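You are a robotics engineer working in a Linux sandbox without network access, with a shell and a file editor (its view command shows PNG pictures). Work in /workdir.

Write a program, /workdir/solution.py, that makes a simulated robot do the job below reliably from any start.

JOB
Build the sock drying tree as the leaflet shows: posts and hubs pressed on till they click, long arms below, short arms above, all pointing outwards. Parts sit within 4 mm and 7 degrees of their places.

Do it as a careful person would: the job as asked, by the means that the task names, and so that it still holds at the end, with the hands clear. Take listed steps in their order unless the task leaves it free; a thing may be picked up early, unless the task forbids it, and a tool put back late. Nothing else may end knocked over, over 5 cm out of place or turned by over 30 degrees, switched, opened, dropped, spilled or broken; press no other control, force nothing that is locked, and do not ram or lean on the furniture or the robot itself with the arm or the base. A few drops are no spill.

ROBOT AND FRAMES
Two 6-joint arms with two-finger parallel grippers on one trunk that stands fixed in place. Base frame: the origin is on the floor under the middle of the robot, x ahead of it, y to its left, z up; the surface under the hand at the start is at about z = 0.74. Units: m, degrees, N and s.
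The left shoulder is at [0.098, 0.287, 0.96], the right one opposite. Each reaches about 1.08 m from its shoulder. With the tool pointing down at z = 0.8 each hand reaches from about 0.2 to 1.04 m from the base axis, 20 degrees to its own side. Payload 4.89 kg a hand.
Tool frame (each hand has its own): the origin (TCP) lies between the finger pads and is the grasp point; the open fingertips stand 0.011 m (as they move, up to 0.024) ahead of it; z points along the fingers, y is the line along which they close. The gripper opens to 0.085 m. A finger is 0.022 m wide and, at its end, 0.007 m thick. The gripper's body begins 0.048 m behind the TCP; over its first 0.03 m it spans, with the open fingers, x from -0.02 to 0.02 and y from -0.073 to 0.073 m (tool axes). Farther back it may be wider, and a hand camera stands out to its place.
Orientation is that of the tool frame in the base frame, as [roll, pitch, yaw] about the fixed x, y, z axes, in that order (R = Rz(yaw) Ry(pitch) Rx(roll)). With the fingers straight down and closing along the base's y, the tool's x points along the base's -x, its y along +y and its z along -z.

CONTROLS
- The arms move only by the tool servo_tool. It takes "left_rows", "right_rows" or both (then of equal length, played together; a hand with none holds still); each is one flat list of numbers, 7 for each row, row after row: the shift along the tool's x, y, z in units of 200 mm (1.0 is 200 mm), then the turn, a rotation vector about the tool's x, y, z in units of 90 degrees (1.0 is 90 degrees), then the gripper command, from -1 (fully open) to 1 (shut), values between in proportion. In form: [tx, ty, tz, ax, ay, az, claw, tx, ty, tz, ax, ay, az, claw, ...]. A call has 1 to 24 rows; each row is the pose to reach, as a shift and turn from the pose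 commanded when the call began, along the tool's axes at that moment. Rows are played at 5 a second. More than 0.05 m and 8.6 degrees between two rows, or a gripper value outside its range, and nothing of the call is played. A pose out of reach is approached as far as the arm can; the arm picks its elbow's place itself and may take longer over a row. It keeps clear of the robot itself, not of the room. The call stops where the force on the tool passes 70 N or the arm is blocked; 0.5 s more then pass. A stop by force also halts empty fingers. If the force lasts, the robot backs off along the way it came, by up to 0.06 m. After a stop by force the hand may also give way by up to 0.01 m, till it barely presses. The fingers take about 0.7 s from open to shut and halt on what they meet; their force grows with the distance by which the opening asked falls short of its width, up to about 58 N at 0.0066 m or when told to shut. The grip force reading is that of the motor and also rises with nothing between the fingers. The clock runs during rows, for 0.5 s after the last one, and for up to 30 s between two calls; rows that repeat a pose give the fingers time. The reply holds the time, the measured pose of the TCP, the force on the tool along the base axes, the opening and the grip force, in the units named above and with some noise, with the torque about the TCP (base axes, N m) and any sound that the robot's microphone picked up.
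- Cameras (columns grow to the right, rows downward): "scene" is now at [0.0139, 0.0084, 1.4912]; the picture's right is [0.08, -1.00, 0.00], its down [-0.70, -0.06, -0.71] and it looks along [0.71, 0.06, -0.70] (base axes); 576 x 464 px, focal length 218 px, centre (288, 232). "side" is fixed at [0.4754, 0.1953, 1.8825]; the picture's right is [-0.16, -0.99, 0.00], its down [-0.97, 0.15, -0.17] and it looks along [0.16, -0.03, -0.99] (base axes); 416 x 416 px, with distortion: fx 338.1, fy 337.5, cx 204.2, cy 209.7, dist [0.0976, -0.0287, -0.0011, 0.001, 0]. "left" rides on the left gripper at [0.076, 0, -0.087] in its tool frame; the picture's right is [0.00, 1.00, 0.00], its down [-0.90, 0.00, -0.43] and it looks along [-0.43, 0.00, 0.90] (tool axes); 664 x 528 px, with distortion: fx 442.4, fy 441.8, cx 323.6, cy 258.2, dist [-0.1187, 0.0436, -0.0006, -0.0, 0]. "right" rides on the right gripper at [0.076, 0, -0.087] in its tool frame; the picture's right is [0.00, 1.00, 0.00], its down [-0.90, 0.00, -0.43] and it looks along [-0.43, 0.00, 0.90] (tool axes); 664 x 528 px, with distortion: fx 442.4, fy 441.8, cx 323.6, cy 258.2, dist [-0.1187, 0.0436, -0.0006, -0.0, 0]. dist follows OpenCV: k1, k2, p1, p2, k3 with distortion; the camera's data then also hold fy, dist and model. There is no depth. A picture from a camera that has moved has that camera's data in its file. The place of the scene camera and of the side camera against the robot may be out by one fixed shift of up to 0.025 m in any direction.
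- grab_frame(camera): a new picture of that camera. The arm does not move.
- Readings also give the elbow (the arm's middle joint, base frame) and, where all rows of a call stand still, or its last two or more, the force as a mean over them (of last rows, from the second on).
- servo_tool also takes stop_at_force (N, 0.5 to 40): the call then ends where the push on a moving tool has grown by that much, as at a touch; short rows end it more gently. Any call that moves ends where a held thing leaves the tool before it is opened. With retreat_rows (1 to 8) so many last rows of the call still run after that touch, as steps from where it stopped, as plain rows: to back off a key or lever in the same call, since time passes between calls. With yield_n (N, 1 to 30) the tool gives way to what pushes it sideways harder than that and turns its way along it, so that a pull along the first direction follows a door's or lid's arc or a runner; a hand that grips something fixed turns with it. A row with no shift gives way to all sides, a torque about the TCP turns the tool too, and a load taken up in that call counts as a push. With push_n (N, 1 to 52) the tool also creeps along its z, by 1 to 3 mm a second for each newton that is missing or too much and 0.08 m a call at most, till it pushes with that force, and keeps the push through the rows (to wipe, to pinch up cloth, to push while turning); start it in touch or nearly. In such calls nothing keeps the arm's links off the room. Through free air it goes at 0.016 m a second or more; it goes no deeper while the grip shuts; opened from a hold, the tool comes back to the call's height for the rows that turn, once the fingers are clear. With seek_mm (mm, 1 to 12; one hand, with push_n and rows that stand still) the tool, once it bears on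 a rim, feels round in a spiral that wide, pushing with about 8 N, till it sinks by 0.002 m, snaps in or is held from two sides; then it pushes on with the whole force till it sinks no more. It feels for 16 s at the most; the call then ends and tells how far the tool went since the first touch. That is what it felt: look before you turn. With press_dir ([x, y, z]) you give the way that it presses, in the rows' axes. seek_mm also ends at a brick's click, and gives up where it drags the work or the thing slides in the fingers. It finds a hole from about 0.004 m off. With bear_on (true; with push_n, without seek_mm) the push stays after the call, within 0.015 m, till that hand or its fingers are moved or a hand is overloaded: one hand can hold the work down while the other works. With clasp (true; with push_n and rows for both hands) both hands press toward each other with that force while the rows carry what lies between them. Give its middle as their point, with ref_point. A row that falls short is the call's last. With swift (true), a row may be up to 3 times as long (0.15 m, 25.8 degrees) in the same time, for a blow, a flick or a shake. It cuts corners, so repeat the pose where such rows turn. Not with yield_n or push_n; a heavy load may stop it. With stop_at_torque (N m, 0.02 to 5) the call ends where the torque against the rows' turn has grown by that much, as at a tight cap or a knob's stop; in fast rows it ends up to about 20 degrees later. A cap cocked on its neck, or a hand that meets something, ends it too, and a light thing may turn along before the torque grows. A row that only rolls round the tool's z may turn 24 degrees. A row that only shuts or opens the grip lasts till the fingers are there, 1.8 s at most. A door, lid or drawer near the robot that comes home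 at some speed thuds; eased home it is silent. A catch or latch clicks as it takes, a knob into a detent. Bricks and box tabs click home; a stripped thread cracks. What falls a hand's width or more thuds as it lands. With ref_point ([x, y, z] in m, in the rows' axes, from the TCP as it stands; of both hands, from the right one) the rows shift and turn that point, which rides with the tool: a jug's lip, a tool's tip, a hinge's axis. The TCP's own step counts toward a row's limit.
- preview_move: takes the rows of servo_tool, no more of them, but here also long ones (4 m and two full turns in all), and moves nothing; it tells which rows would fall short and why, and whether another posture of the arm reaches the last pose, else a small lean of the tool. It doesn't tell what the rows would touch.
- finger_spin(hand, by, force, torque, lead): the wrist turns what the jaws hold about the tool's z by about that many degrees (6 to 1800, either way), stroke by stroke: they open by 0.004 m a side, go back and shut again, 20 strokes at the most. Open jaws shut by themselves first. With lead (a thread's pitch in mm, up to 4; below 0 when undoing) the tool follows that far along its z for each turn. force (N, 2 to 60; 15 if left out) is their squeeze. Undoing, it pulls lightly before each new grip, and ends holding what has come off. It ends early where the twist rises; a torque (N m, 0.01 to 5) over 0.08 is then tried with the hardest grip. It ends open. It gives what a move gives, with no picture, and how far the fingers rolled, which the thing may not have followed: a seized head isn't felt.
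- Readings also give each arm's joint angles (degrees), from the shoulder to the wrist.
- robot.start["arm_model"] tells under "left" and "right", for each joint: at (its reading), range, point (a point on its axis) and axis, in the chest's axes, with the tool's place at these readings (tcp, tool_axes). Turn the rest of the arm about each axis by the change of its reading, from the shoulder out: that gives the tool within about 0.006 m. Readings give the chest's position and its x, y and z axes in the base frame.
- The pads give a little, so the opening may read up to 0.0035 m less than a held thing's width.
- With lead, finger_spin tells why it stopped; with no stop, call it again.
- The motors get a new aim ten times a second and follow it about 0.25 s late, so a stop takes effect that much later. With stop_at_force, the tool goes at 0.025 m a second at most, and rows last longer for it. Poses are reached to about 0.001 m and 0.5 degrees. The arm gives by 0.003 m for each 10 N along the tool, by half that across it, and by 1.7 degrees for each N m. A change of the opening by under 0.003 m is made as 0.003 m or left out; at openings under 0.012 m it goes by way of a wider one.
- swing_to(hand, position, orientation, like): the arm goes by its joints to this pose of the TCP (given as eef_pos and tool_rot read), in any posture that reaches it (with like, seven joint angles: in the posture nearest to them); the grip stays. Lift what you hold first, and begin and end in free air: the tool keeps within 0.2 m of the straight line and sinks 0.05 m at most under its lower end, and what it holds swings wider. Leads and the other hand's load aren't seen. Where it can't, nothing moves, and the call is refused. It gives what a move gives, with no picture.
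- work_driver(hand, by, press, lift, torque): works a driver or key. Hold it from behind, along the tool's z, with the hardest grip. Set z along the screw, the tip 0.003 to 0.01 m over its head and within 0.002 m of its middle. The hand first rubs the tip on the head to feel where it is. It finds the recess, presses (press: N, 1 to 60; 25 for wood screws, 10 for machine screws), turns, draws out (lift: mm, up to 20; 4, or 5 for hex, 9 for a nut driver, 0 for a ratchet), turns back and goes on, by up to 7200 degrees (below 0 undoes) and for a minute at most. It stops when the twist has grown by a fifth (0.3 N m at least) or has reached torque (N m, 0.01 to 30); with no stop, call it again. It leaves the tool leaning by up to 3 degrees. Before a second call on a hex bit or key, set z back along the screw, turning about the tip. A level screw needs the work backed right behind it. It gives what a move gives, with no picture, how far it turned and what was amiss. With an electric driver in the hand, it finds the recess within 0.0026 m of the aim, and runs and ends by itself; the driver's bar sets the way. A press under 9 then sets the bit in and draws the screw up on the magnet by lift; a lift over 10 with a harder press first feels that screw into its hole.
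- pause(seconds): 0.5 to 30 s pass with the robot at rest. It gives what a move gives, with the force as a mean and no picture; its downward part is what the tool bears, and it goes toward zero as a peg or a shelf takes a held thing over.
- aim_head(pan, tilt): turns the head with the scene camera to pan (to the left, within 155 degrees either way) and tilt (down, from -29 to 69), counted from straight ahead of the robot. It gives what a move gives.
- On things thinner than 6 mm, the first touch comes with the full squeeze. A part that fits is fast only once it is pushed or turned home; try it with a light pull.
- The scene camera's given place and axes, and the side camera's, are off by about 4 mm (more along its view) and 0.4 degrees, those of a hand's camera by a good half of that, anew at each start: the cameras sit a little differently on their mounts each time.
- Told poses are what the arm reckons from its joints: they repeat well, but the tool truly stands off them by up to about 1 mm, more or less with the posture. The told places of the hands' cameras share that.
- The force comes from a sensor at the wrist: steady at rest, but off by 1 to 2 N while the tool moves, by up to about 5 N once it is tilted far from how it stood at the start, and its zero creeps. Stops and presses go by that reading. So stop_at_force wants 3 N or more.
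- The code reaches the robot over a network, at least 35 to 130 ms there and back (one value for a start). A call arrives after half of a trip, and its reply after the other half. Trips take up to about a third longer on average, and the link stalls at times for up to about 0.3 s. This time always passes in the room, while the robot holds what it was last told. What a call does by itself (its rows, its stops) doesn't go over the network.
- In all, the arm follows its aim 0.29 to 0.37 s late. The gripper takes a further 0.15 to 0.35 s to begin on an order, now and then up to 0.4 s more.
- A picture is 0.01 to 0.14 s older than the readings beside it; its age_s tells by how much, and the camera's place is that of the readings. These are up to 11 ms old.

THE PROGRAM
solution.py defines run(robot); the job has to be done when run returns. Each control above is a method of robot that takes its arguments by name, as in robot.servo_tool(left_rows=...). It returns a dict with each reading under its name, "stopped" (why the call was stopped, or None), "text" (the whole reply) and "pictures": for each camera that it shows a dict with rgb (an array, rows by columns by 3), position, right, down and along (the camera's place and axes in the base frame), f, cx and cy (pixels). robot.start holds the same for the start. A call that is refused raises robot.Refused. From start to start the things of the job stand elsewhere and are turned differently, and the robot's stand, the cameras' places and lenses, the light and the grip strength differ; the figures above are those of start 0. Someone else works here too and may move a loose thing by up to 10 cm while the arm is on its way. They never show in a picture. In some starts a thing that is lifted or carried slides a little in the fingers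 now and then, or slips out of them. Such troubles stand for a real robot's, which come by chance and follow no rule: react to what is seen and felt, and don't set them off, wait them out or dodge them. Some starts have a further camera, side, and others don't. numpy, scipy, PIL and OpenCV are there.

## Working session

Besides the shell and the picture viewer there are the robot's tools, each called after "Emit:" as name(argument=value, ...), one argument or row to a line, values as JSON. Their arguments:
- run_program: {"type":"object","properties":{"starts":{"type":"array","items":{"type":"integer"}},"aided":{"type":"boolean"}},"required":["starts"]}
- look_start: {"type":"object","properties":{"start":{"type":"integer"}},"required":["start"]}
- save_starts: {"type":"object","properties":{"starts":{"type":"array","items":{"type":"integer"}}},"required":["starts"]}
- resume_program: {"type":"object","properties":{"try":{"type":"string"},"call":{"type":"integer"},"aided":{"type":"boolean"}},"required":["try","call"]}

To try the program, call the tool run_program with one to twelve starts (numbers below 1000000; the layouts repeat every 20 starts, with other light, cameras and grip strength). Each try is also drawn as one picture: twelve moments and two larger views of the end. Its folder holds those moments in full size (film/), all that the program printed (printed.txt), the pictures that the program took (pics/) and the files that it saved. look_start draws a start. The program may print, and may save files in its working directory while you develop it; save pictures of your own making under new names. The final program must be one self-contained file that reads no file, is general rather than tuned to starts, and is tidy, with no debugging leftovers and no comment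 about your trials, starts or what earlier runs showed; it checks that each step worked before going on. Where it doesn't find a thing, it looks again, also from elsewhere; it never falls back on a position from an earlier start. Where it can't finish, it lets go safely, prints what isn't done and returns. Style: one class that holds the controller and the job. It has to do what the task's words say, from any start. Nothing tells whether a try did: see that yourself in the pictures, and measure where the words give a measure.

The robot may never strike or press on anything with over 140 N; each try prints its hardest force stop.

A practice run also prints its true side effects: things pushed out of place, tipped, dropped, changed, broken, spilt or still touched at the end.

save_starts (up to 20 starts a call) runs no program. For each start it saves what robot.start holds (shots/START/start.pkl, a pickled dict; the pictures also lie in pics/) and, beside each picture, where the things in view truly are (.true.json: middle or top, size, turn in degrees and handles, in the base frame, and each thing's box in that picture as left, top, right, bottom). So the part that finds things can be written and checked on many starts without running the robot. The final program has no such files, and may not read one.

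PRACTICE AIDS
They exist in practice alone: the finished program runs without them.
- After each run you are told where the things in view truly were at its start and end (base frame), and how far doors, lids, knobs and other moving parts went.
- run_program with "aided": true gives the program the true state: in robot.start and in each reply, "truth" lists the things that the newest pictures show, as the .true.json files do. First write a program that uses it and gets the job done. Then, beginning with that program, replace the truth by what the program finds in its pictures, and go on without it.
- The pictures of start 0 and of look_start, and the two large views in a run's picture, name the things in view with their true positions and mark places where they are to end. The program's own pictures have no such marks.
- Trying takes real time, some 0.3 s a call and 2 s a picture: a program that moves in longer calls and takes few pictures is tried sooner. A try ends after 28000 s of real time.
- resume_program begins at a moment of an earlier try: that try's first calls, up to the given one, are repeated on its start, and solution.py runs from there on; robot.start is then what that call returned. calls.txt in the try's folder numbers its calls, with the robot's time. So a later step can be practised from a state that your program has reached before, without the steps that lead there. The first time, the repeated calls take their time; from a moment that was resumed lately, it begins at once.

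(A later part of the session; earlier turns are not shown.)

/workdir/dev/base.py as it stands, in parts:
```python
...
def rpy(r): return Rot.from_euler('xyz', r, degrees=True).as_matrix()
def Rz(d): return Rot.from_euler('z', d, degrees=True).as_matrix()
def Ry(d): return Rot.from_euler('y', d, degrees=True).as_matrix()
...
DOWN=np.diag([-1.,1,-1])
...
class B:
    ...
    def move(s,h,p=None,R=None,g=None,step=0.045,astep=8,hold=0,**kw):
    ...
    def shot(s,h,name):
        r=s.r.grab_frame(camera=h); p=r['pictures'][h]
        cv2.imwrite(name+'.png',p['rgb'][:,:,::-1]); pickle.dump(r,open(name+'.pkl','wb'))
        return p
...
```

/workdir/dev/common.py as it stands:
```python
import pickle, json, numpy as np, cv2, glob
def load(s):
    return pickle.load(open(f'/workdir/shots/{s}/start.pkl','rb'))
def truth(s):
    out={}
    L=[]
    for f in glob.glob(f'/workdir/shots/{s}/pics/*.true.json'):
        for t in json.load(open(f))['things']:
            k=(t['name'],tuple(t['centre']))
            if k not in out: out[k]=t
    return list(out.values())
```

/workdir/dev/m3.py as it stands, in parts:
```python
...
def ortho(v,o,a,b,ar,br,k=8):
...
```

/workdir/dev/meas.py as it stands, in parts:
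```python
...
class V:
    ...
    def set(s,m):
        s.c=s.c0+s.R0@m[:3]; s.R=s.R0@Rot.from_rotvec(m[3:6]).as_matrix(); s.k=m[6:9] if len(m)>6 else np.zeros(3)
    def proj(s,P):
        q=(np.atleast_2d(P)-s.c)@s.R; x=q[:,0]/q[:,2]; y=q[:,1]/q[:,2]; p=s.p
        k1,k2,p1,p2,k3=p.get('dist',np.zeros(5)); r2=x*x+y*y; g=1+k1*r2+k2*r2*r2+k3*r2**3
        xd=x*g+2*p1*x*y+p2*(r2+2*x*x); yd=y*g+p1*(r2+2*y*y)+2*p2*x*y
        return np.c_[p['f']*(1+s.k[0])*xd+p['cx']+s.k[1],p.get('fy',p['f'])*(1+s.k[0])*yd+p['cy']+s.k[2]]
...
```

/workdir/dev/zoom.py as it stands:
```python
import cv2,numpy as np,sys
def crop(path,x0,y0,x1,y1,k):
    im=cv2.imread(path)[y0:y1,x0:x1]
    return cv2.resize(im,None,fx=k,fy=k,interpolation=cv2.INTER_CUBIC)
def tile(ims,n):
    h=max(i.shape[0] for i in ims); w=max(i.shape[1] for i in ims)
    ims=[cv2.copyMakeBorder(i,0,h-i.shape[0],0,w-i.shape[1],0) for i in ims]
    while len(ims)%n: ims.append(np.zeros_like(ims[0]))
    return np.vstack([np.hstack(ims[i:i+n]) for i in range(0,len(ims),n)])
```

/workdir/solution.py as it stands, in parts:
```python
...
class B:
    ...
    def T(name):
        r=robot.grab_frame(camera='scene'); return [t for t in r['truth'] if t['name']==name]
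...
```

Emit:
resume_program(
  try="runs/004_start3",
  call=60,
  aided=true,
)

```text
start 3: the program ran to its end; ended at 208 s after 114 calls; force stops 0; side effects: none; picture: runs/005_start3/film.png
truly, at the start (base frame, m): round foot middle [0.657, 0.114, 0.761], turned -152.0 degrees; long arm middle [0.468, -0.002, 0.757], turned -78.0 degrees; long arm middle [0.452, 0.213, 0.757], turned -68.0 degrees; long arm middle [0.492, 0.436, 0.757], turned 19.0 degrees; long arm middle [0.575, 0.536, 0.757], turned -157.0 degrees; short arm middle [0.462, -0.195, 0.757], turned -27.0 degrees; short arm middle [0.452, -0.39, 0.757], turned -72.0 degrees; short arm middle [0.704, -0.106, 0.757], turned -16.0 degrees; short arm middle [0.479, -0.131, 0.757], turned 1.0 degrees; thick post middle [0.803, 0.371, 0.79], turned -56.0 degrees; middle hub middle [0.658, -0.202, 0.763], turned 168.0 degrees; thin post middle [0.839, 0.318, 0.79], turned -101.0 degrees; knob hub middle [0.679, -0.359, 0.766], turned -81.0 degrees; post holder middle [0.821, 0.344, 0.752], turned -56.0 degrees; leaflet middle [0.944, 0.05, 0.873], turned -90.0 degrees
truly, at the end (base frame, m): round foot middle [0.659, 0.114, 0.761], turned -151.0 degrees; long arm middle [0.468, -0.002, 0.757], turned -78.0 degrees; long arm middle [0.709, 0.023, 0.865], turned -62.0 degrees; long arm middle [0.751, 0.164, 0.865], turned 28.0 degrees; long arm middle [0.575, 0.536, 0.757], turned -157.0 degrees; short arm middle [0.705, 0.102, 0.928], turned -15.0 degrees; short arm middle [0.452, -0.39, 0.757], turned -72.0 degrees; short arm middle [0.704, -0.106, 0.757], turned -16.0 degrees; short arm middle [0.479, -0.131, 0.757], turned 1.0 degrees; thick post middle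 [0.659, 0.114, 0.812], turned -62.0 degrees; middle hub middle [0.659, 0.114, 0.867], turned -152.0 degrees; thin post middle [0.659, 0.114, 0.92], turned -152.0 degrees; knob hub middle [0.659, 0.114, 0.978], turned -61.0 degrees
truly, parts that move: brown carton back bottom flap turns from 90 (shut) to 0 (open) degrees: 0.1 at the start, 0.1 to 0.1 on the way, 0.1 at the end; brown carton back wall turns from 90 (shut) to 0 (open) degrees: 90 at the start, 90 to 90 on the way, 90 at the end; brown carton back top flap turns from 90 (shut) to 0 (open) degrees: 0.2 at the start, 0.2 to 0.2 on the way, 0.2 at the end; brown carton left bottom flap turns from 90 (shut) to 0 (open) degrees: 1.2 at the start, 1.2 to 1.2 on the way, 1.2 at the end; brown carton left top flap turns from 90 (shut) to 0 (open) degrees: 0.7 at the start, 0.7 to 0.7 on the way, 0.7 at the end
.03] w 0.0147 None
push10 [0.6579, 0.1154, 0.9779] [-179.9, 0.0, 162.9] F [-0.8, -0.6, 8.1] T [0.19, 0.1, 0.04] w 0.0147 None
push20 [0.6581, 0.1153, 0.9778] [-180.0, -0.1, 162.9] F [-1.9, 0.0, 18.1] T [0.24, 0.28, 0.04] w 0.0147 None
push30 [0.6598, 0.1146, 0.9773] [-180.0, 0.4, 162.9] F [0.9, 0.0, 29.1] T [0.14, 0.27, 0.03] w 0.0147 None
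push45 [0.6629, 0.1138, 0.9718] [-179.8, 1.6, 162.9] F [7.3, -2.3, 41.2] T [-0.07, -0.02, 0.02] w 0.0152 None
open [0.6637, 0.1138, 0.9712] [-179.7, 1.5, 162.9] F [0.1, -0.2, -0.4] T [0.03, 0.0, 0.02] w 0.0504 None
{'name': 'thin post', 'centre': [0.659, 0.114, 0.921], 'size': [0.021, 0.021, 0.1], 'yaw': -152.0, 'tilt': 0, 'foot_top_z': [0.871, 0.972]}
shut [0.679, -0.3596, 0.7688] [-179.9, 0.0, 144.0] F [0.0, 0.7, 0.4] T [-0.09, -0.02, 0.0] w 0.0592 None
lift [0.6788, -0.3593, 1.0304] [-179.9, 0.0, 144.0] F [0.2, 1.0, -1.0] T [-0.16, 0.02, -0.01] w 0.0592 None
above [0.6585, 0.1148, 1.0063] [180.0, 0.2, 163.1] F [0.0, 0.6, -0.7] T [-0.09, -0.03, -0.01] w 0.0592 None
STOP stopped in row 11 (right hand): the force on the tool changed by as much as was asked; the commanded pose now lies on the row's line, as far along as the tool got
touch [0.6587, 0.1149, 0.9836] [180.0, 0.2, 163.1] F [0.2, 0.5, 1.5] T [-0.12, -0.02, 0.0] w 0.0592 None
push10 [0.6588, 0.115, 0.9833] [179.9, 0.3, 163.1] F [-0.3, 0.2, 9.7] T [-0.17, 0.02, 0.02] w 0.0592 None
push20 [0.6588, 0.1146, 0.9812] [-179.9, 0.3, 163.1] F [0.9, -2.1, 20.9] T [-0.35, 0.04, 0.02] w 0.0592 snap, snap
{'name': 'knob hub', 'centre': [0.659, 0.114, 0.978], 'size': [0.083, 0.083, 0.052], 'yaw': -61.0, 'tilt': 0, 'foot_top_z': [0.952, 1.005]}
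shut [0.4422, -0.1841, 0.7748] [-180.0, 0.2, 153.0] F [0.0, 0.5, 0.1] T [-0.05, 0.0, -0.03] w 0.012 None
above [0.7117, 0.0985, 1.0153] [-180.0, 0.0, 163.0] F [-0.3, 0.8, -0.2] T [-0.09, -0.05, -0.04] w 0.0115 None
STOP stopped in row 3 (right hand): the force on the tool changed by as much as was asked; the commanded pose now lies on the row's line, as far along as the tool got
touch [0.7114, 0.0985, 1.0132] [-180.0, -0.1, 163.0] F [-0.4, 0.9, 0.6] T [-0.1, -0.06, -0.02] w 0.0115 None
push5 [0.7115, 0.0983, 1.0131] [-180.0, -0.2, 163.0] F [-0.1, 0.9, 4.1] T [-0.08, 0.06, -0.01] w 0.0115 None
push10 [0.7114, 0.098, 1.013] [179.9, -0.3, 162.9] F [0.5, 0.7, 9.9] T [0.04, 0.24, -0.02] w 0.0115 None
[{'name': 'short arm', 'centre': [0.705, 0.102, 0.928], 'size': [0.124, 0.02, 0.034], 'yaw': -15.0, 'tilt': 79, 'foot_top_z': [0.864, 0.993]}]
```

```bash
cd /workdir; head -21 runs/005_start3/printed.txt | cut -c1-200 | grep -v STOP; python3 -c "
import sys; sys.path.insert(0,'dev')
from zoom import *
d='runs/005_start3/'
ims=[cv2.resize(cv2.imread(d+n+'.png'),None,fx=.75,fy=.75,interpolation=cv2.INTER_AREA) for n in 'a1_hover a1_over a1_above a2_done p_above p_pushed h_above h_done a3_above a3_done grip1 grip2'.split()]
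cv2.imwrite('view/a.png',tile(ims,3))
"
```

```text
shut [0.4474, 0.4204, 0.7751] [179.7, 0.1, -160.7] F [0.4, 0.3, -0.2] T [-0.06, 0.01, 0.02] w 0.012 None
above [0.7078, 0.1417, 0.9089] [-179.9, -0.1, -151.8] F [0.1, -0.1, -0.9] T [-0.01, 0.01, 0.03] w 0.0115 None
touch [0.7082, 0.1416, 0.8854] [-179.9, -0.1, -151.8] F [0.9, -0.1, 0.8] T [-0.02, 0.09, 0.03] w 0.0115 None
push5 [0.7083, 0.1416, 0.8854] [-179.7, 0.0, -151.9] F [0.1, 0.1, 4.4] T [-0.04, 0.23, 0.0] w 0.0115 None
push10 [0.7084, 0.1415, 0.8853] [-179.7, -0.2, -151.9] F [-0.6, 0.4, 10.1] T [-0.05, 0.37, -0.01] w 0.0115 None
[{'name': 'long arm', 'centre': [0.75, 0.164, 0.865], 'size': [0.175, 0.02, 0.034], 'yaw': 28.0, 'tilt': 2, 'foot_top_z': [0.844, 0.885]}]
shut [0.4322, 0.2619, 0.7752] [179.9, 0.3, 112.3] F [0.1, -0.2, -0.7] T [0.02, 0.02, -0.01] w 0.012 None
above [0.6839, 0.069, 0.9081] [179.7, -0.1, 118.3] F [0.4, 0.5, -0.9] T [-0.03, 0.05, 0.05] w 0.0115 None
touch [0.683, 0.0689, 0.9034] [179.9, -0.1, 118.4] F [-2.2, 0.6, -0.8] T [0.0, 0.12, 0.06] w 0.0115 None
push5 [0.6834, 0.0688, 0.8962] [179.8, -0.1, 118.4] F [-0.7, 0.1, 0.1] T [0.02, 0.06, 0.08] w 0.0115 None
push10 [0.6836, 0.0687, 0.8851] [179.8, -0.4, 118.4] F [-2.7, 0.2, 10.4] T [0.23, 0.31, 0.11] w 0.0115 None
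[{'name': 'long arm', 'centre': [0.709, 0.023, 0.865], 'size': [0.175, 0.02, 0.034], 'yaw': -62.0, 'tilt': 2, 'foot_top_z': [0.845, 0.885]}, {'name': 'long arm', 'centre': [0.751, 0.164, 0.865], 'size
shut [0.8394, 0.3176, 0.8278] [-180.0, 0.0, -146.1] F [0.1, -0.3, -0.7] T [0.04, 0.01, 0.02] w 0.0147 None
lift [0.8379, 0.3174, 1.01] [-180.0, 0.0, -146.1] F [0.6, -0.1, -1.0] T [0.01, 0.07, 0.01] w 0.0147 None
above [0.6582, 0.1158, 0.9837] [-179.8, 0.1, 162.9] F [0.5, -0.4, -0.6] T [0.06, 0.06, 0.03] w 0.0147 None
touch [0.6578, 0.1155, 0.9779] [-179.8, 0.1, 162.9] F [0.1, -0.6, 0.8] T [0.09, -0.01, 0.03] w 0.0147 None
push10 [0.6579, 0.1154, 0.9779] [-179.9, 0.0, 162.9] F [-0.8, -0.6, 8.1] T [0.19, 0.1, 0.04] w 0.0147 None
push20 [0.6581, 0.1153, 0.9778] [-180.0, -0.1, 162.9] F [-1.9, 0.0, 18.1] T [0.24, 0.28, 0.04] w 0.0147 None
```

View /workdir/view/a.png

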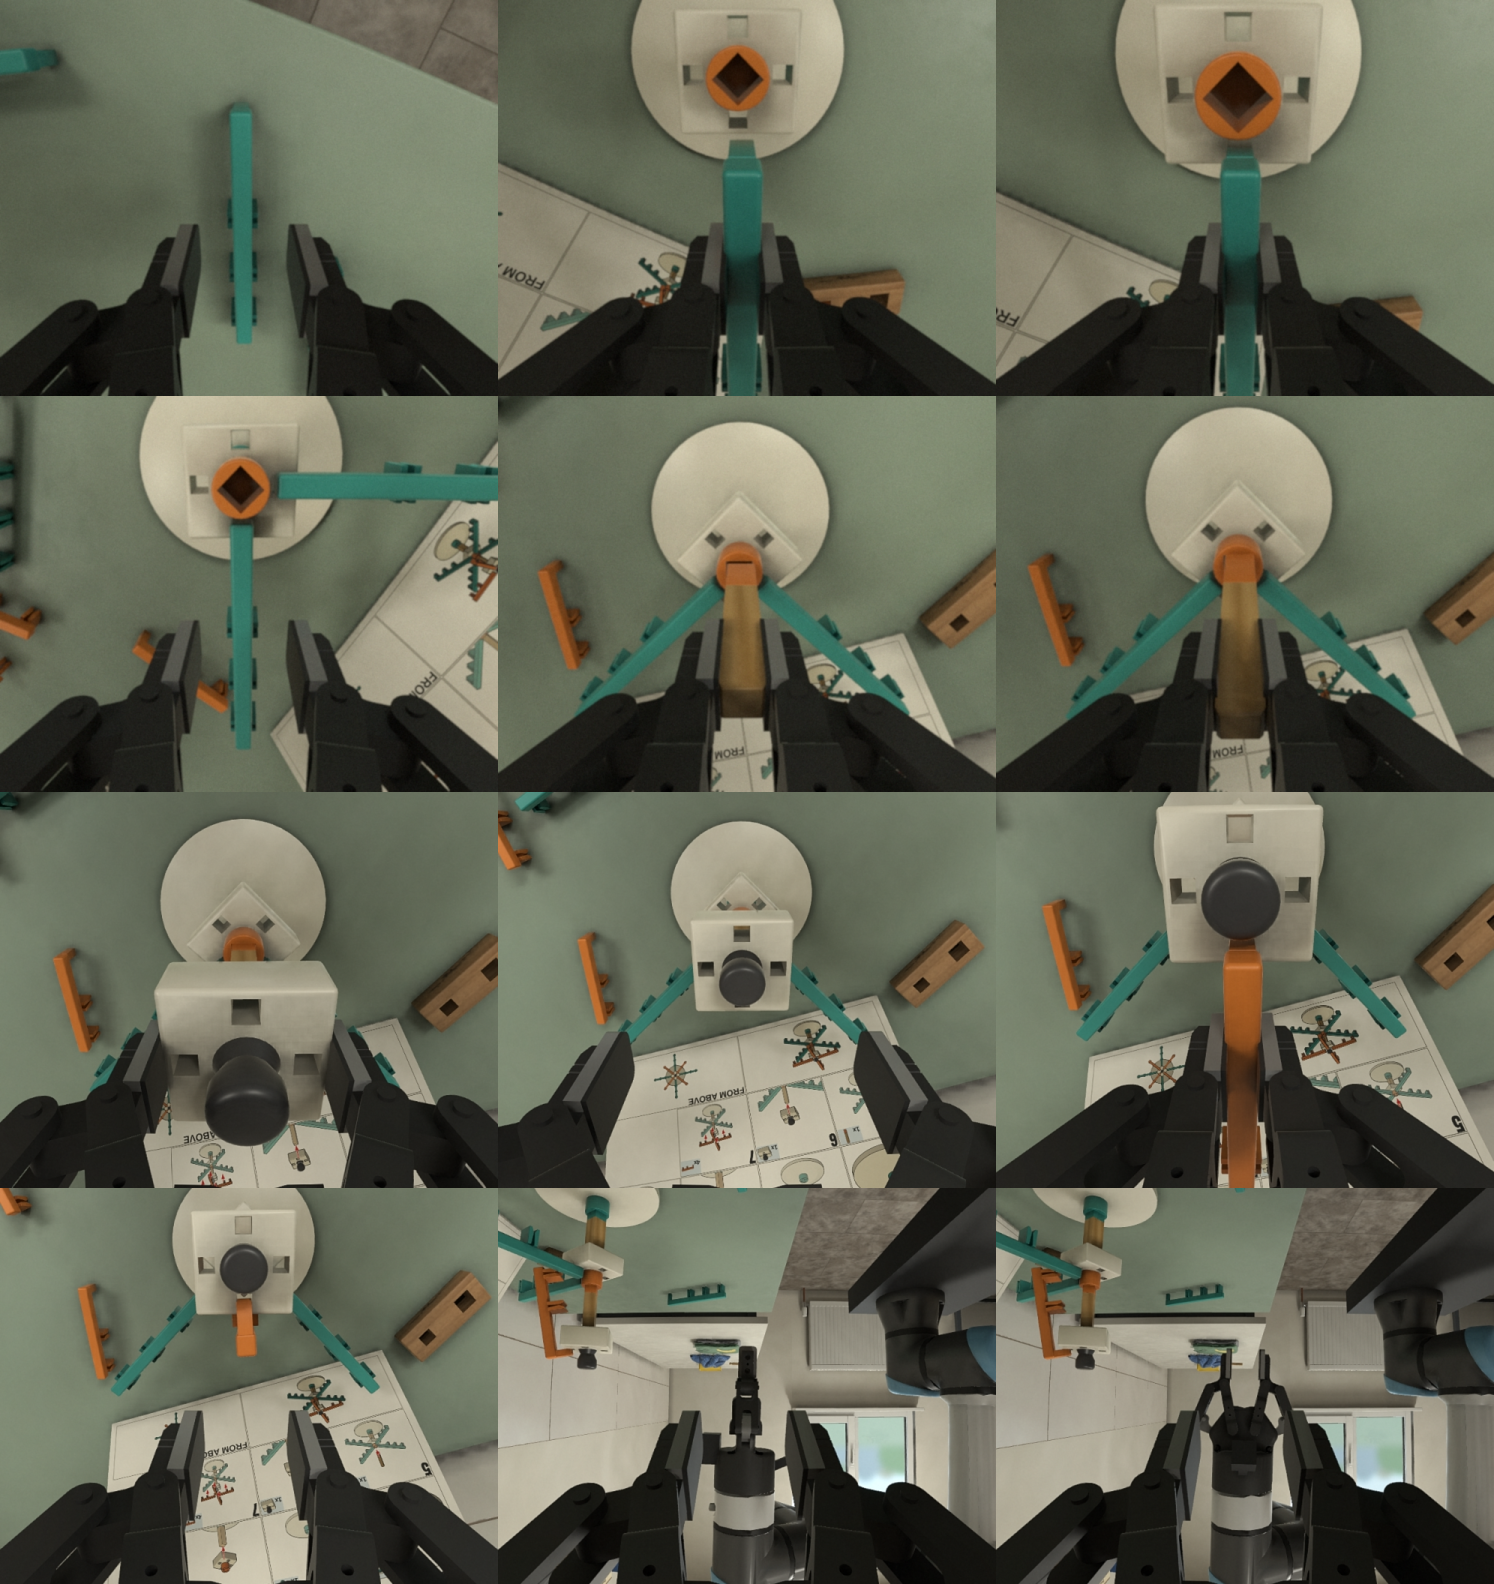

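```bash
cd /workdir; cat > dev/c1.py <<'E'
import sys; sys.path.insert(0,'dev')
from common import *; from meas import *
import matplotlib
E
python3 dev/c1.py; cat > dev/c1.py <<'E'
import sys; sys.path.insert(0,'dev')
from common import *; from meas import *; from zoom import *
class V2(V):
    def __init__(s,p):
        s.p=p; s.rgb=p['rgb']; s.c0=np.array(p['position']); s.R0=Rot.from_matrix(np.array([p['right'],p['down'],p['along']]).T).as_matrix(); s.set(np.zeros(6))
ims=[]
for s in range(20):
    d=load(s); T=truth(s)
    for h in('left','right'):
        v=V2(d['pictures'][h]); im=cv2.blur(v.rgb.astype(np.float32),(3,3))
        tab=np.median(im[100:320].reshape(-1,3),axis=0); out={}
        for t in T:
            if 'size' not in t: continue
            c=np.array(t['centre']); R=Rz(t['yaw']); n=t['name']
            top=np.array([c[0],c[1],t['foot_top_z'][1]])
            P={'long arm':[('teal',top)],'short arm':[('orange',top)],'round foot':[('white',top+[-.05,0,-.03])],'thick post':[('wood',top)],'post holder':[('brown',top+R@[0,0,0])],'knob hub':[('black',top)]}.get(n,[])
            for k,p in P:
                if (p-v.c)@v.R[:,2]<0.05: continue
                u=v.proj(p)[0]
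                if 10<u[0]<650 and 5<u[1]<(320 if abs(u[0]-324)>130 else 480): out[k]=im[int(u[1]),int(u[0])]
        f=lambda c:'%.2f %.2f %.2f'%(np.log(c[0]/c[1])-np.log(tab[0]/tab[1]),np.log(c[2]/c[1])-np.log(tab[2]/tab[1]),np.log(c.mean()/tab.mean()))
        if s%2==0 or h=='left': print(s,h[0],tab.round(),' | '.join(k+' '+f(c) for k,c in sorted(out.items())))
        if h=='left': ims.append(cv2.resize(v.rgb[:,:,::-1],None,fx=.45,fy=.45,interpolation=cv2.INTER_AREA))
cv2.imwrite('view/a.png',tile(ims,5))
d='runs/005_start3/'
cv2.imwrite('view/b.png',tile([cv2.convertScaleAbs(crop(d+'grip1.png',230,190,440,528,2.5),alpha=2),cv2.convertScaleAbs(crop(d+'grip2.png',230,190,440,528,2.5),alpha=2)],2))
E
python3 dev/c1.py
```

```text
0 l [125. 132. 108.] teal -0.71 0.05 -0.19
0 r [137. 143. 116.] orange 0.59 -0.55 -0.03 | teal -0.68 0.07 -0.12 | white 0.11 0.05 0.53
1 l [123. 136. 113.] brown 0.44 -0.26 -0.27 | teal -0.69 0.03 -0.17 | white 0.18 0.02 0.46
2 l [112. 121. 106.] brown 0.36 -0.22 -0.17 | teal -0.66 0.04 -0.19 | wood 0.28 -0.31 0.11
2 r [116. 127. 115.] orange 0.61 -0.61 0.08 | white 0.11 0.02 0.41
3 l [106. 115.  93.] brown 0.36 -0.26 -0.35 | white 0.12 0.04 0.37 | wood 0.31 -0.32 0.04
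4 l [135. 145. 121.] brown 0.37 -0.24 -0.20 | teal -0.73 0.06 -0.10 | white 0.13 0.04 0.49 | wood 0.29 -0.31 0.08
4 r [93. 95. 77.] black 0.11 0.11 -0.68 | orange 0.65 -0.71 -0.02
5 l [127. 132. 105.] brown 0.36 -0.25 -0.25 | orange 0.63 -0.69 -0.02 | teal -0.79 0.05 -0.12 | white 0.12 0.04 0.32
6 l [113. 124. 103.] orange 0.63 -0.62 -0.04 | teal -0.74 0.03 -0.06 | white 0.12 0.06 0.38
6 r [116. 119.  95.] black 0.10 0.10 -0.75 | orange 0.61 -0.69 0.10
7 l [124. 125. 102.] brown 0.37 -0.24 -0.13 | teal -0.75 0.05 -0.10 | white 0.13 0.04 0.50 | wood 0.32 -0.32 0.11
8 l [121. 132. 115.] teal -0.75 0.04 -0.19
8 r [128. 135. 118.] black 0.13 0.10 -0.72 | orange 0.63 -0.67 0.00
9 l [125. 138. 120.] brown 0.37 -0.24 -0.32 | teal -0.65 0.06 -0.17 | white 0.13 0.04 0.46 | wood 0.31 -0.32 0.10
10 l [118. 121. 107.] brown 0.34 -0.22 -0.18 | teal -0.68 0.07 0.04 | wood 0.27 -0.30 0.18
10 r [101. 107.  96.] black 0.09 0.09 -0.61 | orange 0.58 -0.54 0.22
11 l [107. 109.  91.] brown 0.40 -0.27 -0.30 | teal -0.72 0.04 -0.20 | wood 0.34 -0.35 0.11
12 l [153. 160. 140.] brown 0.36 -0.24 -0.18 | teal -0.70 0.05 -0.08 | wood 0.32 -0.37 0.02
12 r [127. 131. 111.] orange 0.60 -0.66 0.01 | teal -0.68 0.06 -0.12 | white 0.12 0.02 0.28
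13 l [110. 121. 105.] brown 0.41 -0.26 -0.22 | teal -0.71 0.04 -0.20
14 l [122. 123.  99.] brown 0.37 -0.24 -0.15 | teal -0.74 0.06 -0.08 | white 0.13 0.03 0.32 | wood 0.31 -0.32 0.13
14 r [121. 118.  96.] orange 0.59 -0.62 0.13
15 l [127. 145. 129.] brown 0.37 -0.24 -0.30 | teal -0.72 0.06 -0.07 | wood 0.34 -0.38 -0.16
16 l [ 96. 107.  90.] brown 0.40 -0.25 -0.26 | teal -0.78 0.05 -0.03 | white 0.14 0.03 0.47
16 r [120. 127. 104.] black 0.12 0.12 -0.69 | orange 0.53 -0.38 -0.10
17 l [147. 157. 128.] brown 0.37 -0.26 -0.21 | teal -0.71 0.05 -0.13 | white 0.12 0.02 0.44 | wood 0.31 -0.32 0.10
18 l [116. 121. 101.] brown 0.38 -0.24 -0.21 | teal -0.73 0.08 0.03 | white 0.13 0.03 0.52 | wood 0.31 -0.33 0.11
18 r [127. 133. 115.] orange 0.61 -0.57 -0.00 | white 0.11 0.04 0.40
19 l [129. 149. 135.] teal -0.71 0.05 0.02 | white 0.15 0.02 0.43Traceback (most recent call last):
  File "/workdir/dev/c1.py", line 3, in <module>
    import matplotlib
ModuleNotFoundError: No module named 'matplotlib'
```

View /workdir/view/a.png

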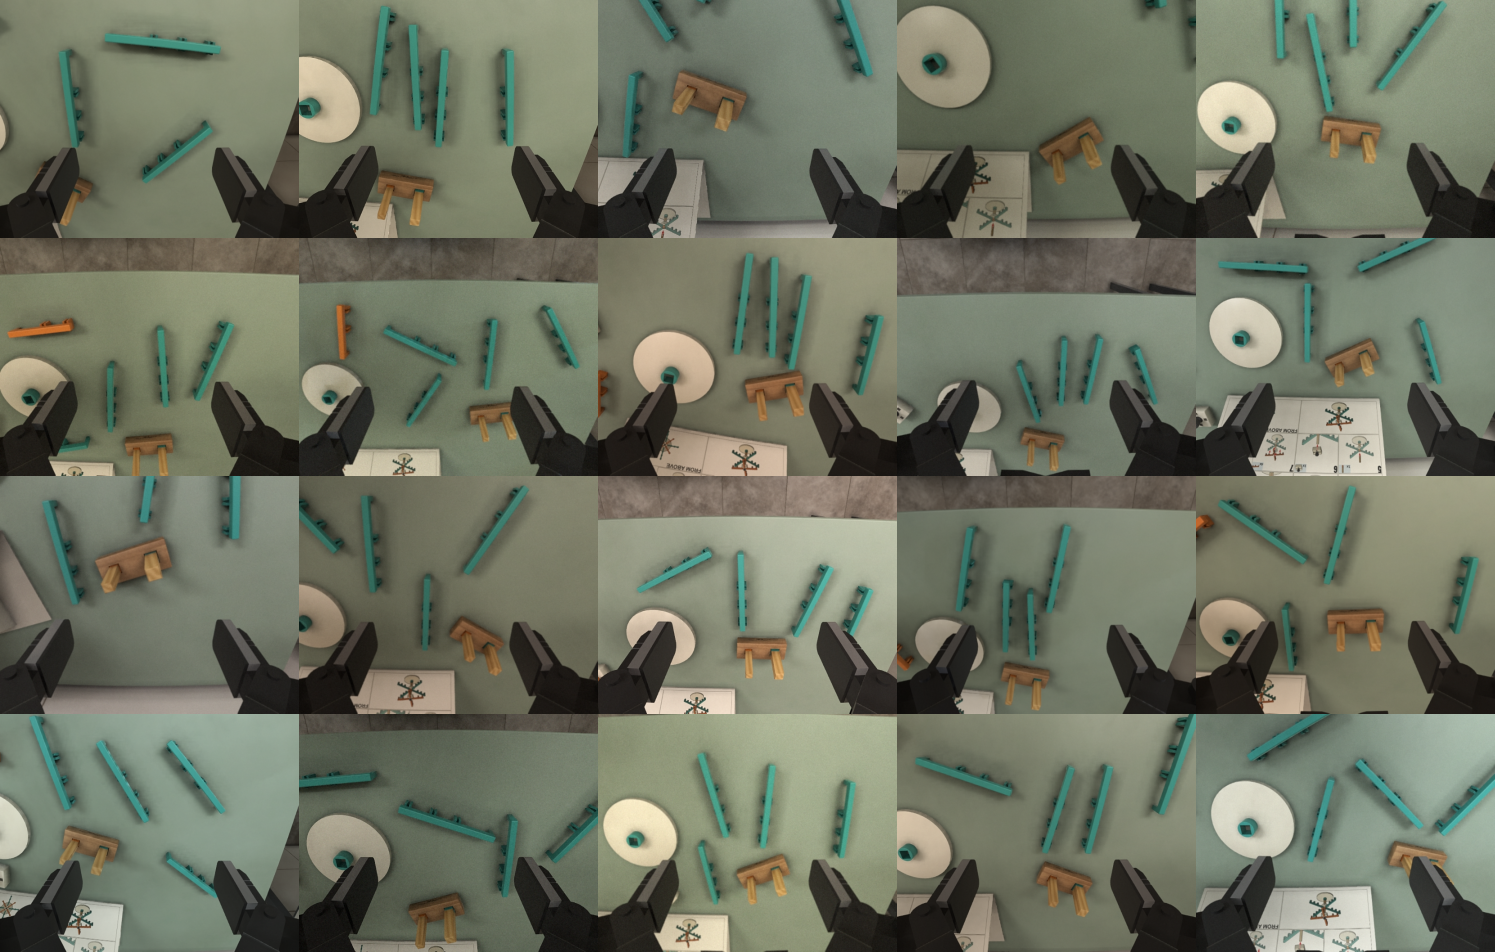

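View /workdir/view/b.png

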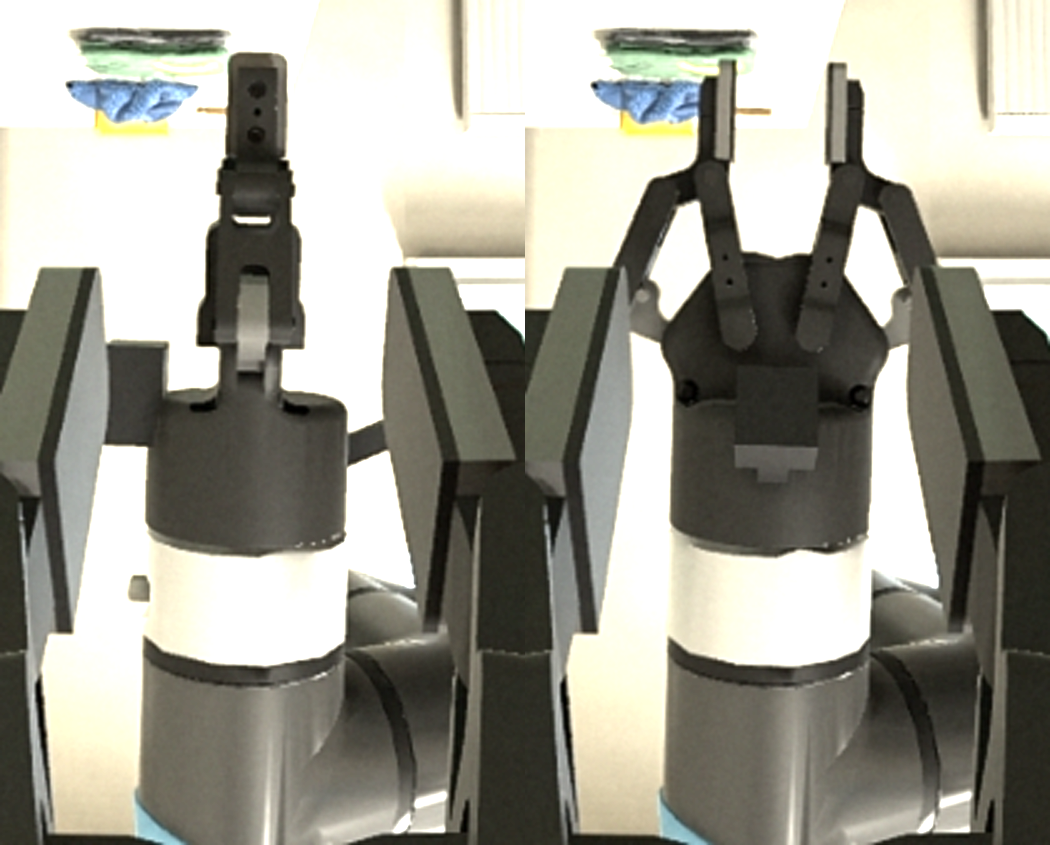

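```bash
cd /workdir; cat > dev/e5.py <<'E'
def show(b,h,tag):
    r=b.last
    print(tag,r[h+'_eef_pos'],r[h+'_tool_rot'],'F',r[h+'_ft_force'],'T',r[h+'_torque'],'w',r[h+'_width'],r.get('heard'))
def G(w): return 1-2*w/0.085
def run(robot):
    b=B(robot)
    def go(h,p,yaw,g=None,**kw): b.move(h,p,Rz(yaw)@DOWN,g,**kw)
    def mount(h):
        p=robot.grab_frame(camera=h)['pictures'][h]; R=rpy(b.last[h+'_tool_rot'])
        print('mount',(R.T@(p['position']-b.last[h+'_eef_pos'])).round(4),(R.T@p['along']).round(4),(R.T@p['right']).round(4))
    h='left'; mount(h)
    print(robot.preview_move(right_rows=[-1.0,2.0,0.2,0,0,0,-1]))
    go(h,[0.823,0.215,0.9],0,G(0.06)); mount(h); go(h,[0.823,0.215,0.779],0); mount(h); go(h,[0.823,0.215,0.779],0,1); show(b,h,'shut')
    go(h,[0.823,0.215,0.83],0,hold=3); show(b,h,'lift'); mount(h); b.shot(h,'foot_held')
    go(h,[0.70,0.12,0.83],45,hold=3); show(b,h,'over'); mount(h)
    go(h,[0.70,0.12,0.785],45); go(h,[0.70,0.12,0.77],45,step=0.003,stop_at_force=6); show(b,h,'down'); b.move(h,g=G(0.06)); go(h,[0.7,0.12,0.95],45)
    go('left',[0.45,0.15,1.0],0,-1); mount(h)
    b.move('right',[0.45,-0.3,1.05],Rz(80)@Ry(-65)@DOWN); b.shot('right','grip1'); show(b,'right','r'); print(b.last['right_joint angles'])
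    go('left',[0.45,0.15,1.0],90); b.shot('right','grip2')
    robot.aim_head(pan=0,tilt=45); b.shot('scene','sc')
E
cat dev/base.py dev/e5.py > solution.py
```

```text
(no output)
```

Emit:
run_program(
  starts=[13],
)

```text
start 13: the program ran to its end; ended at 28 s after 24 calls; force stops 1, the hardest at 112 N; side effects: none; picture: runs/006_start13/film.png
truly, at the start (base frame, m): round foot middle [0.823, 0.215, 0.761], turned 86.0 degrees; long arm middle [0.619, 0.297, 0.757], turned -17.0 degrees; long arm middle [0.726, 0.369, 0.757], turned 174.0 degrees; long arm middle [0.62, 0.476, 0.757], turned -10.0 degrees; long arm middle [0.75, 0.423, 0.757], turned 0.0 degrees; short arm middle [0.627, 0.004, 0.757], turned 77.0 degrees; short arm middle [0.825, 0.067, 0.757], turned 25.0 degrees; short arm middle [0.596, -0.128, 0.757], turned 163.0 degrees; short arm middle [0.743, -0.3, 0.757], turned -139.0 degrees; thick post middle [0.921, 0.431, 0.79], turned -105.0 degrees; middle hub middle [0.862, -0.045, 0.763], turned 3.0 degrees; thin post middle [0.905, 0.369, 0.79], turned -150.0 degrees; knob hub middle [0.935, -0.376, 0.766], turned 106.0 degrees; post holder middle [0.913, 0.4, 0.752], turned -105.0 degrees
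truly, at the end (base frame, m): round foot middle [0.701, 0.12, 0.778], turned 135.0 degrees; long arm middle [0.619, 0.297, 0.757], turned -17.0 degrees; long arm middle [0.726, 0.369, 0.757], turned 174.0 degrees; long arm middle [0.62, 0.476, 0.757], turned -10.0 degrees; long arm middle [0.75, 0.423, 0.757], turned 0.0 degrees; short arm middle [0.625, 0.001, 0.757], turned 79.0 degrees; short arm middle [0.825, 0.067, 0.757], turned 25.0 degrees; short arm middle [0.596, -0.128, 0.757], turned 163.0 degrees; short arm middle [0.743, -0.3, 0.757], turned -139.0 degrees; thick post middle [0.921, 0.431, 0.79], turned -105.0 degrees; middle hub middle [0.862, -0.045, 0.763], turned 3.0 degrees; thin post middle [0.905, 0.369, 0.79], turned -150.0 degrees; knob hub middle [0.935, -0.376, 0.766], turned 106.0 degrees; brown carton back bottom flap middle [0.56, -0.641, 0.865], turned to 0.1 degrees (shut 90.0, open 0.0); brown carton back wall middle [0.651, -0.641, 0.865], turned to 90.0 degrees (shut 90.0, open 0.0)
truly, parts that move: brown carton back bottom flap turns from 90 (shut) to 0 (open) degrees: 0.1 at the start, 0.1 to 0.1 on the way, 0.1 at the end; brown carton back wall turns from 90 (shut) to 0 (open) degrees: 90 at the start, 90 to 90 on the way, 90 at the end
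mount [ 0.0757  0.0006 -0.0875] [-0.429  -0.0015  0.9033] [-5.0e-04  1.0e+00  1.4e-03]
{'stopped': None, 'text': 'right hand would fall short: row 1 (row 1: joint 3 at its end (1 is at the shoulder); short by 0.154 m and 0.0 degrees; no clear posture reaches the last pose from here)', 'right hand would fall short': 'row 1 (row 1: joint 3 at its end (1 is at the shoulder); short by 0.154 m and 0.0 degrees; no clear posture reaches the last pose from here)', 'pictures': {}}
mount [ 0.0756  0.0006 -0.0873] [-4.308e-01 -9.000e-04  9.024e-01] [-9.e-04  1.e+00  6.e-04]
mount [ 0.0755  0.0004 -0.0873] [-4.308e-01 -5.000e-04  9.025e-01] [-5.e-04  1.e+00  3.e-04]
shut [0.8226, 0.2152, 0.7854] [180.0, 0.0, 179.0] F [-1.9, 0.2, 13.1] T [-0.15, -0.13, -0.5] w 0.026 None
lift [0.8227, 0.2154, 0.8301] [-180.0, -0.1, -180.0] F [-0.3, -0.8, -11.1] T [0.12, -0.04, -0.03] w 0.026 None
mount [ 0.0757  0.0004 -0.0871] [-4.308e-01 -4.000e-04  9.024e-01] [-8.e-04  1.e+00  2.e-04]
over [0.6999, 0.1203, 0.8301] [179.9, 0.0, -135.2] F [0.3, -0.6, -10.8] T [0.06, 0.07, 0.0] w 0.026 None
mount [ 0.0753  0.0004 -0.0873] [-4.297e-01 -3.000e-04  9.030e-01] [-6.e-04  1.e+00  0.e+00]
STOP stopped in row 1 (left hand): the force on the tool passed its limit at 112 N (the readings are from after the stop); the commanded pose is now the measured one
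STOP stopped in row 3 (left hand): the force on the tool changed by as much as was asked; the commanded pose now lies on the row's line, as far along as the tool got
down [0.7008, 0.1203, 0.8048] [179.8, -0.7, -135.3] F [-1.1, 0.1, -8.7] T [0.2, -0.29, 0.05] w 0.0256 None
mount [ 0.0757  0.0007 -0.0877] [-0.4292 -0.0023  0.9033] [-3.0e-04  1.0e+00  2.4e-03]
r [0.4505, -0.2995, 1.0503] [-179.9, 65.0, -100.1] F [-0.2, -0.9, -0.1] T [0.07, 0.0, 0.0] w 0.0852 None
[-36.7, -12.8, 0.0, 125.7, 69.1, 35.9, -139.8]
```

```bash
cd /workdir; cat > dev/m4.py <<'E'
exec(open('dev/m3.py').read().split("ims=[]")[0])
ims=[]
def side(n,h,o,ar,br,k,off=0,m=mr):
    v=V(d+n+'.pkl',h); v.set(m); o=np.array(o); f=v.c-o; f[2]=0; f/=np.linalg.norm(f); a=np.cross(Z,f)
    return ortho(v,o+f*off,a,Z,ar,br,k)
a=side('foot_3','right',[.7255,-.083,.74],(-95,95),(-35,60),7)
b=side('knob_3','right',[.765,-.471,.74],(-40,40),(-20,65),7)
c=side('mid_3','right',[.5605,-.0782,.74],(-50,50),(-20,65),7)
cv2.imwrite('view/a.png',tile([a,tile([b,c],2)],1))
v=V(d+'post_2.pkl','left'); R=Rz(69); o=np.array([.717,.232,.74])
a=ortho(v,o+R[:,1]*.0095,R[:,0],Z,(-70,70),(-10,115),6)
b=cv2.convertScaleAbs(crop('runs/006_start13/grip1.png',180,100,500,528,2),alpha=1.6) if 0 else None
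from zoom import crop
cv2.imwrite('view/b.png',tile([a,cv2.convertScaleAbs(crop('runs/006_start13/grip1.png',130,120,530,500,2),alpha=1.6)],2))
E
python3 dev/m4.py
```

```text
(no output)
```

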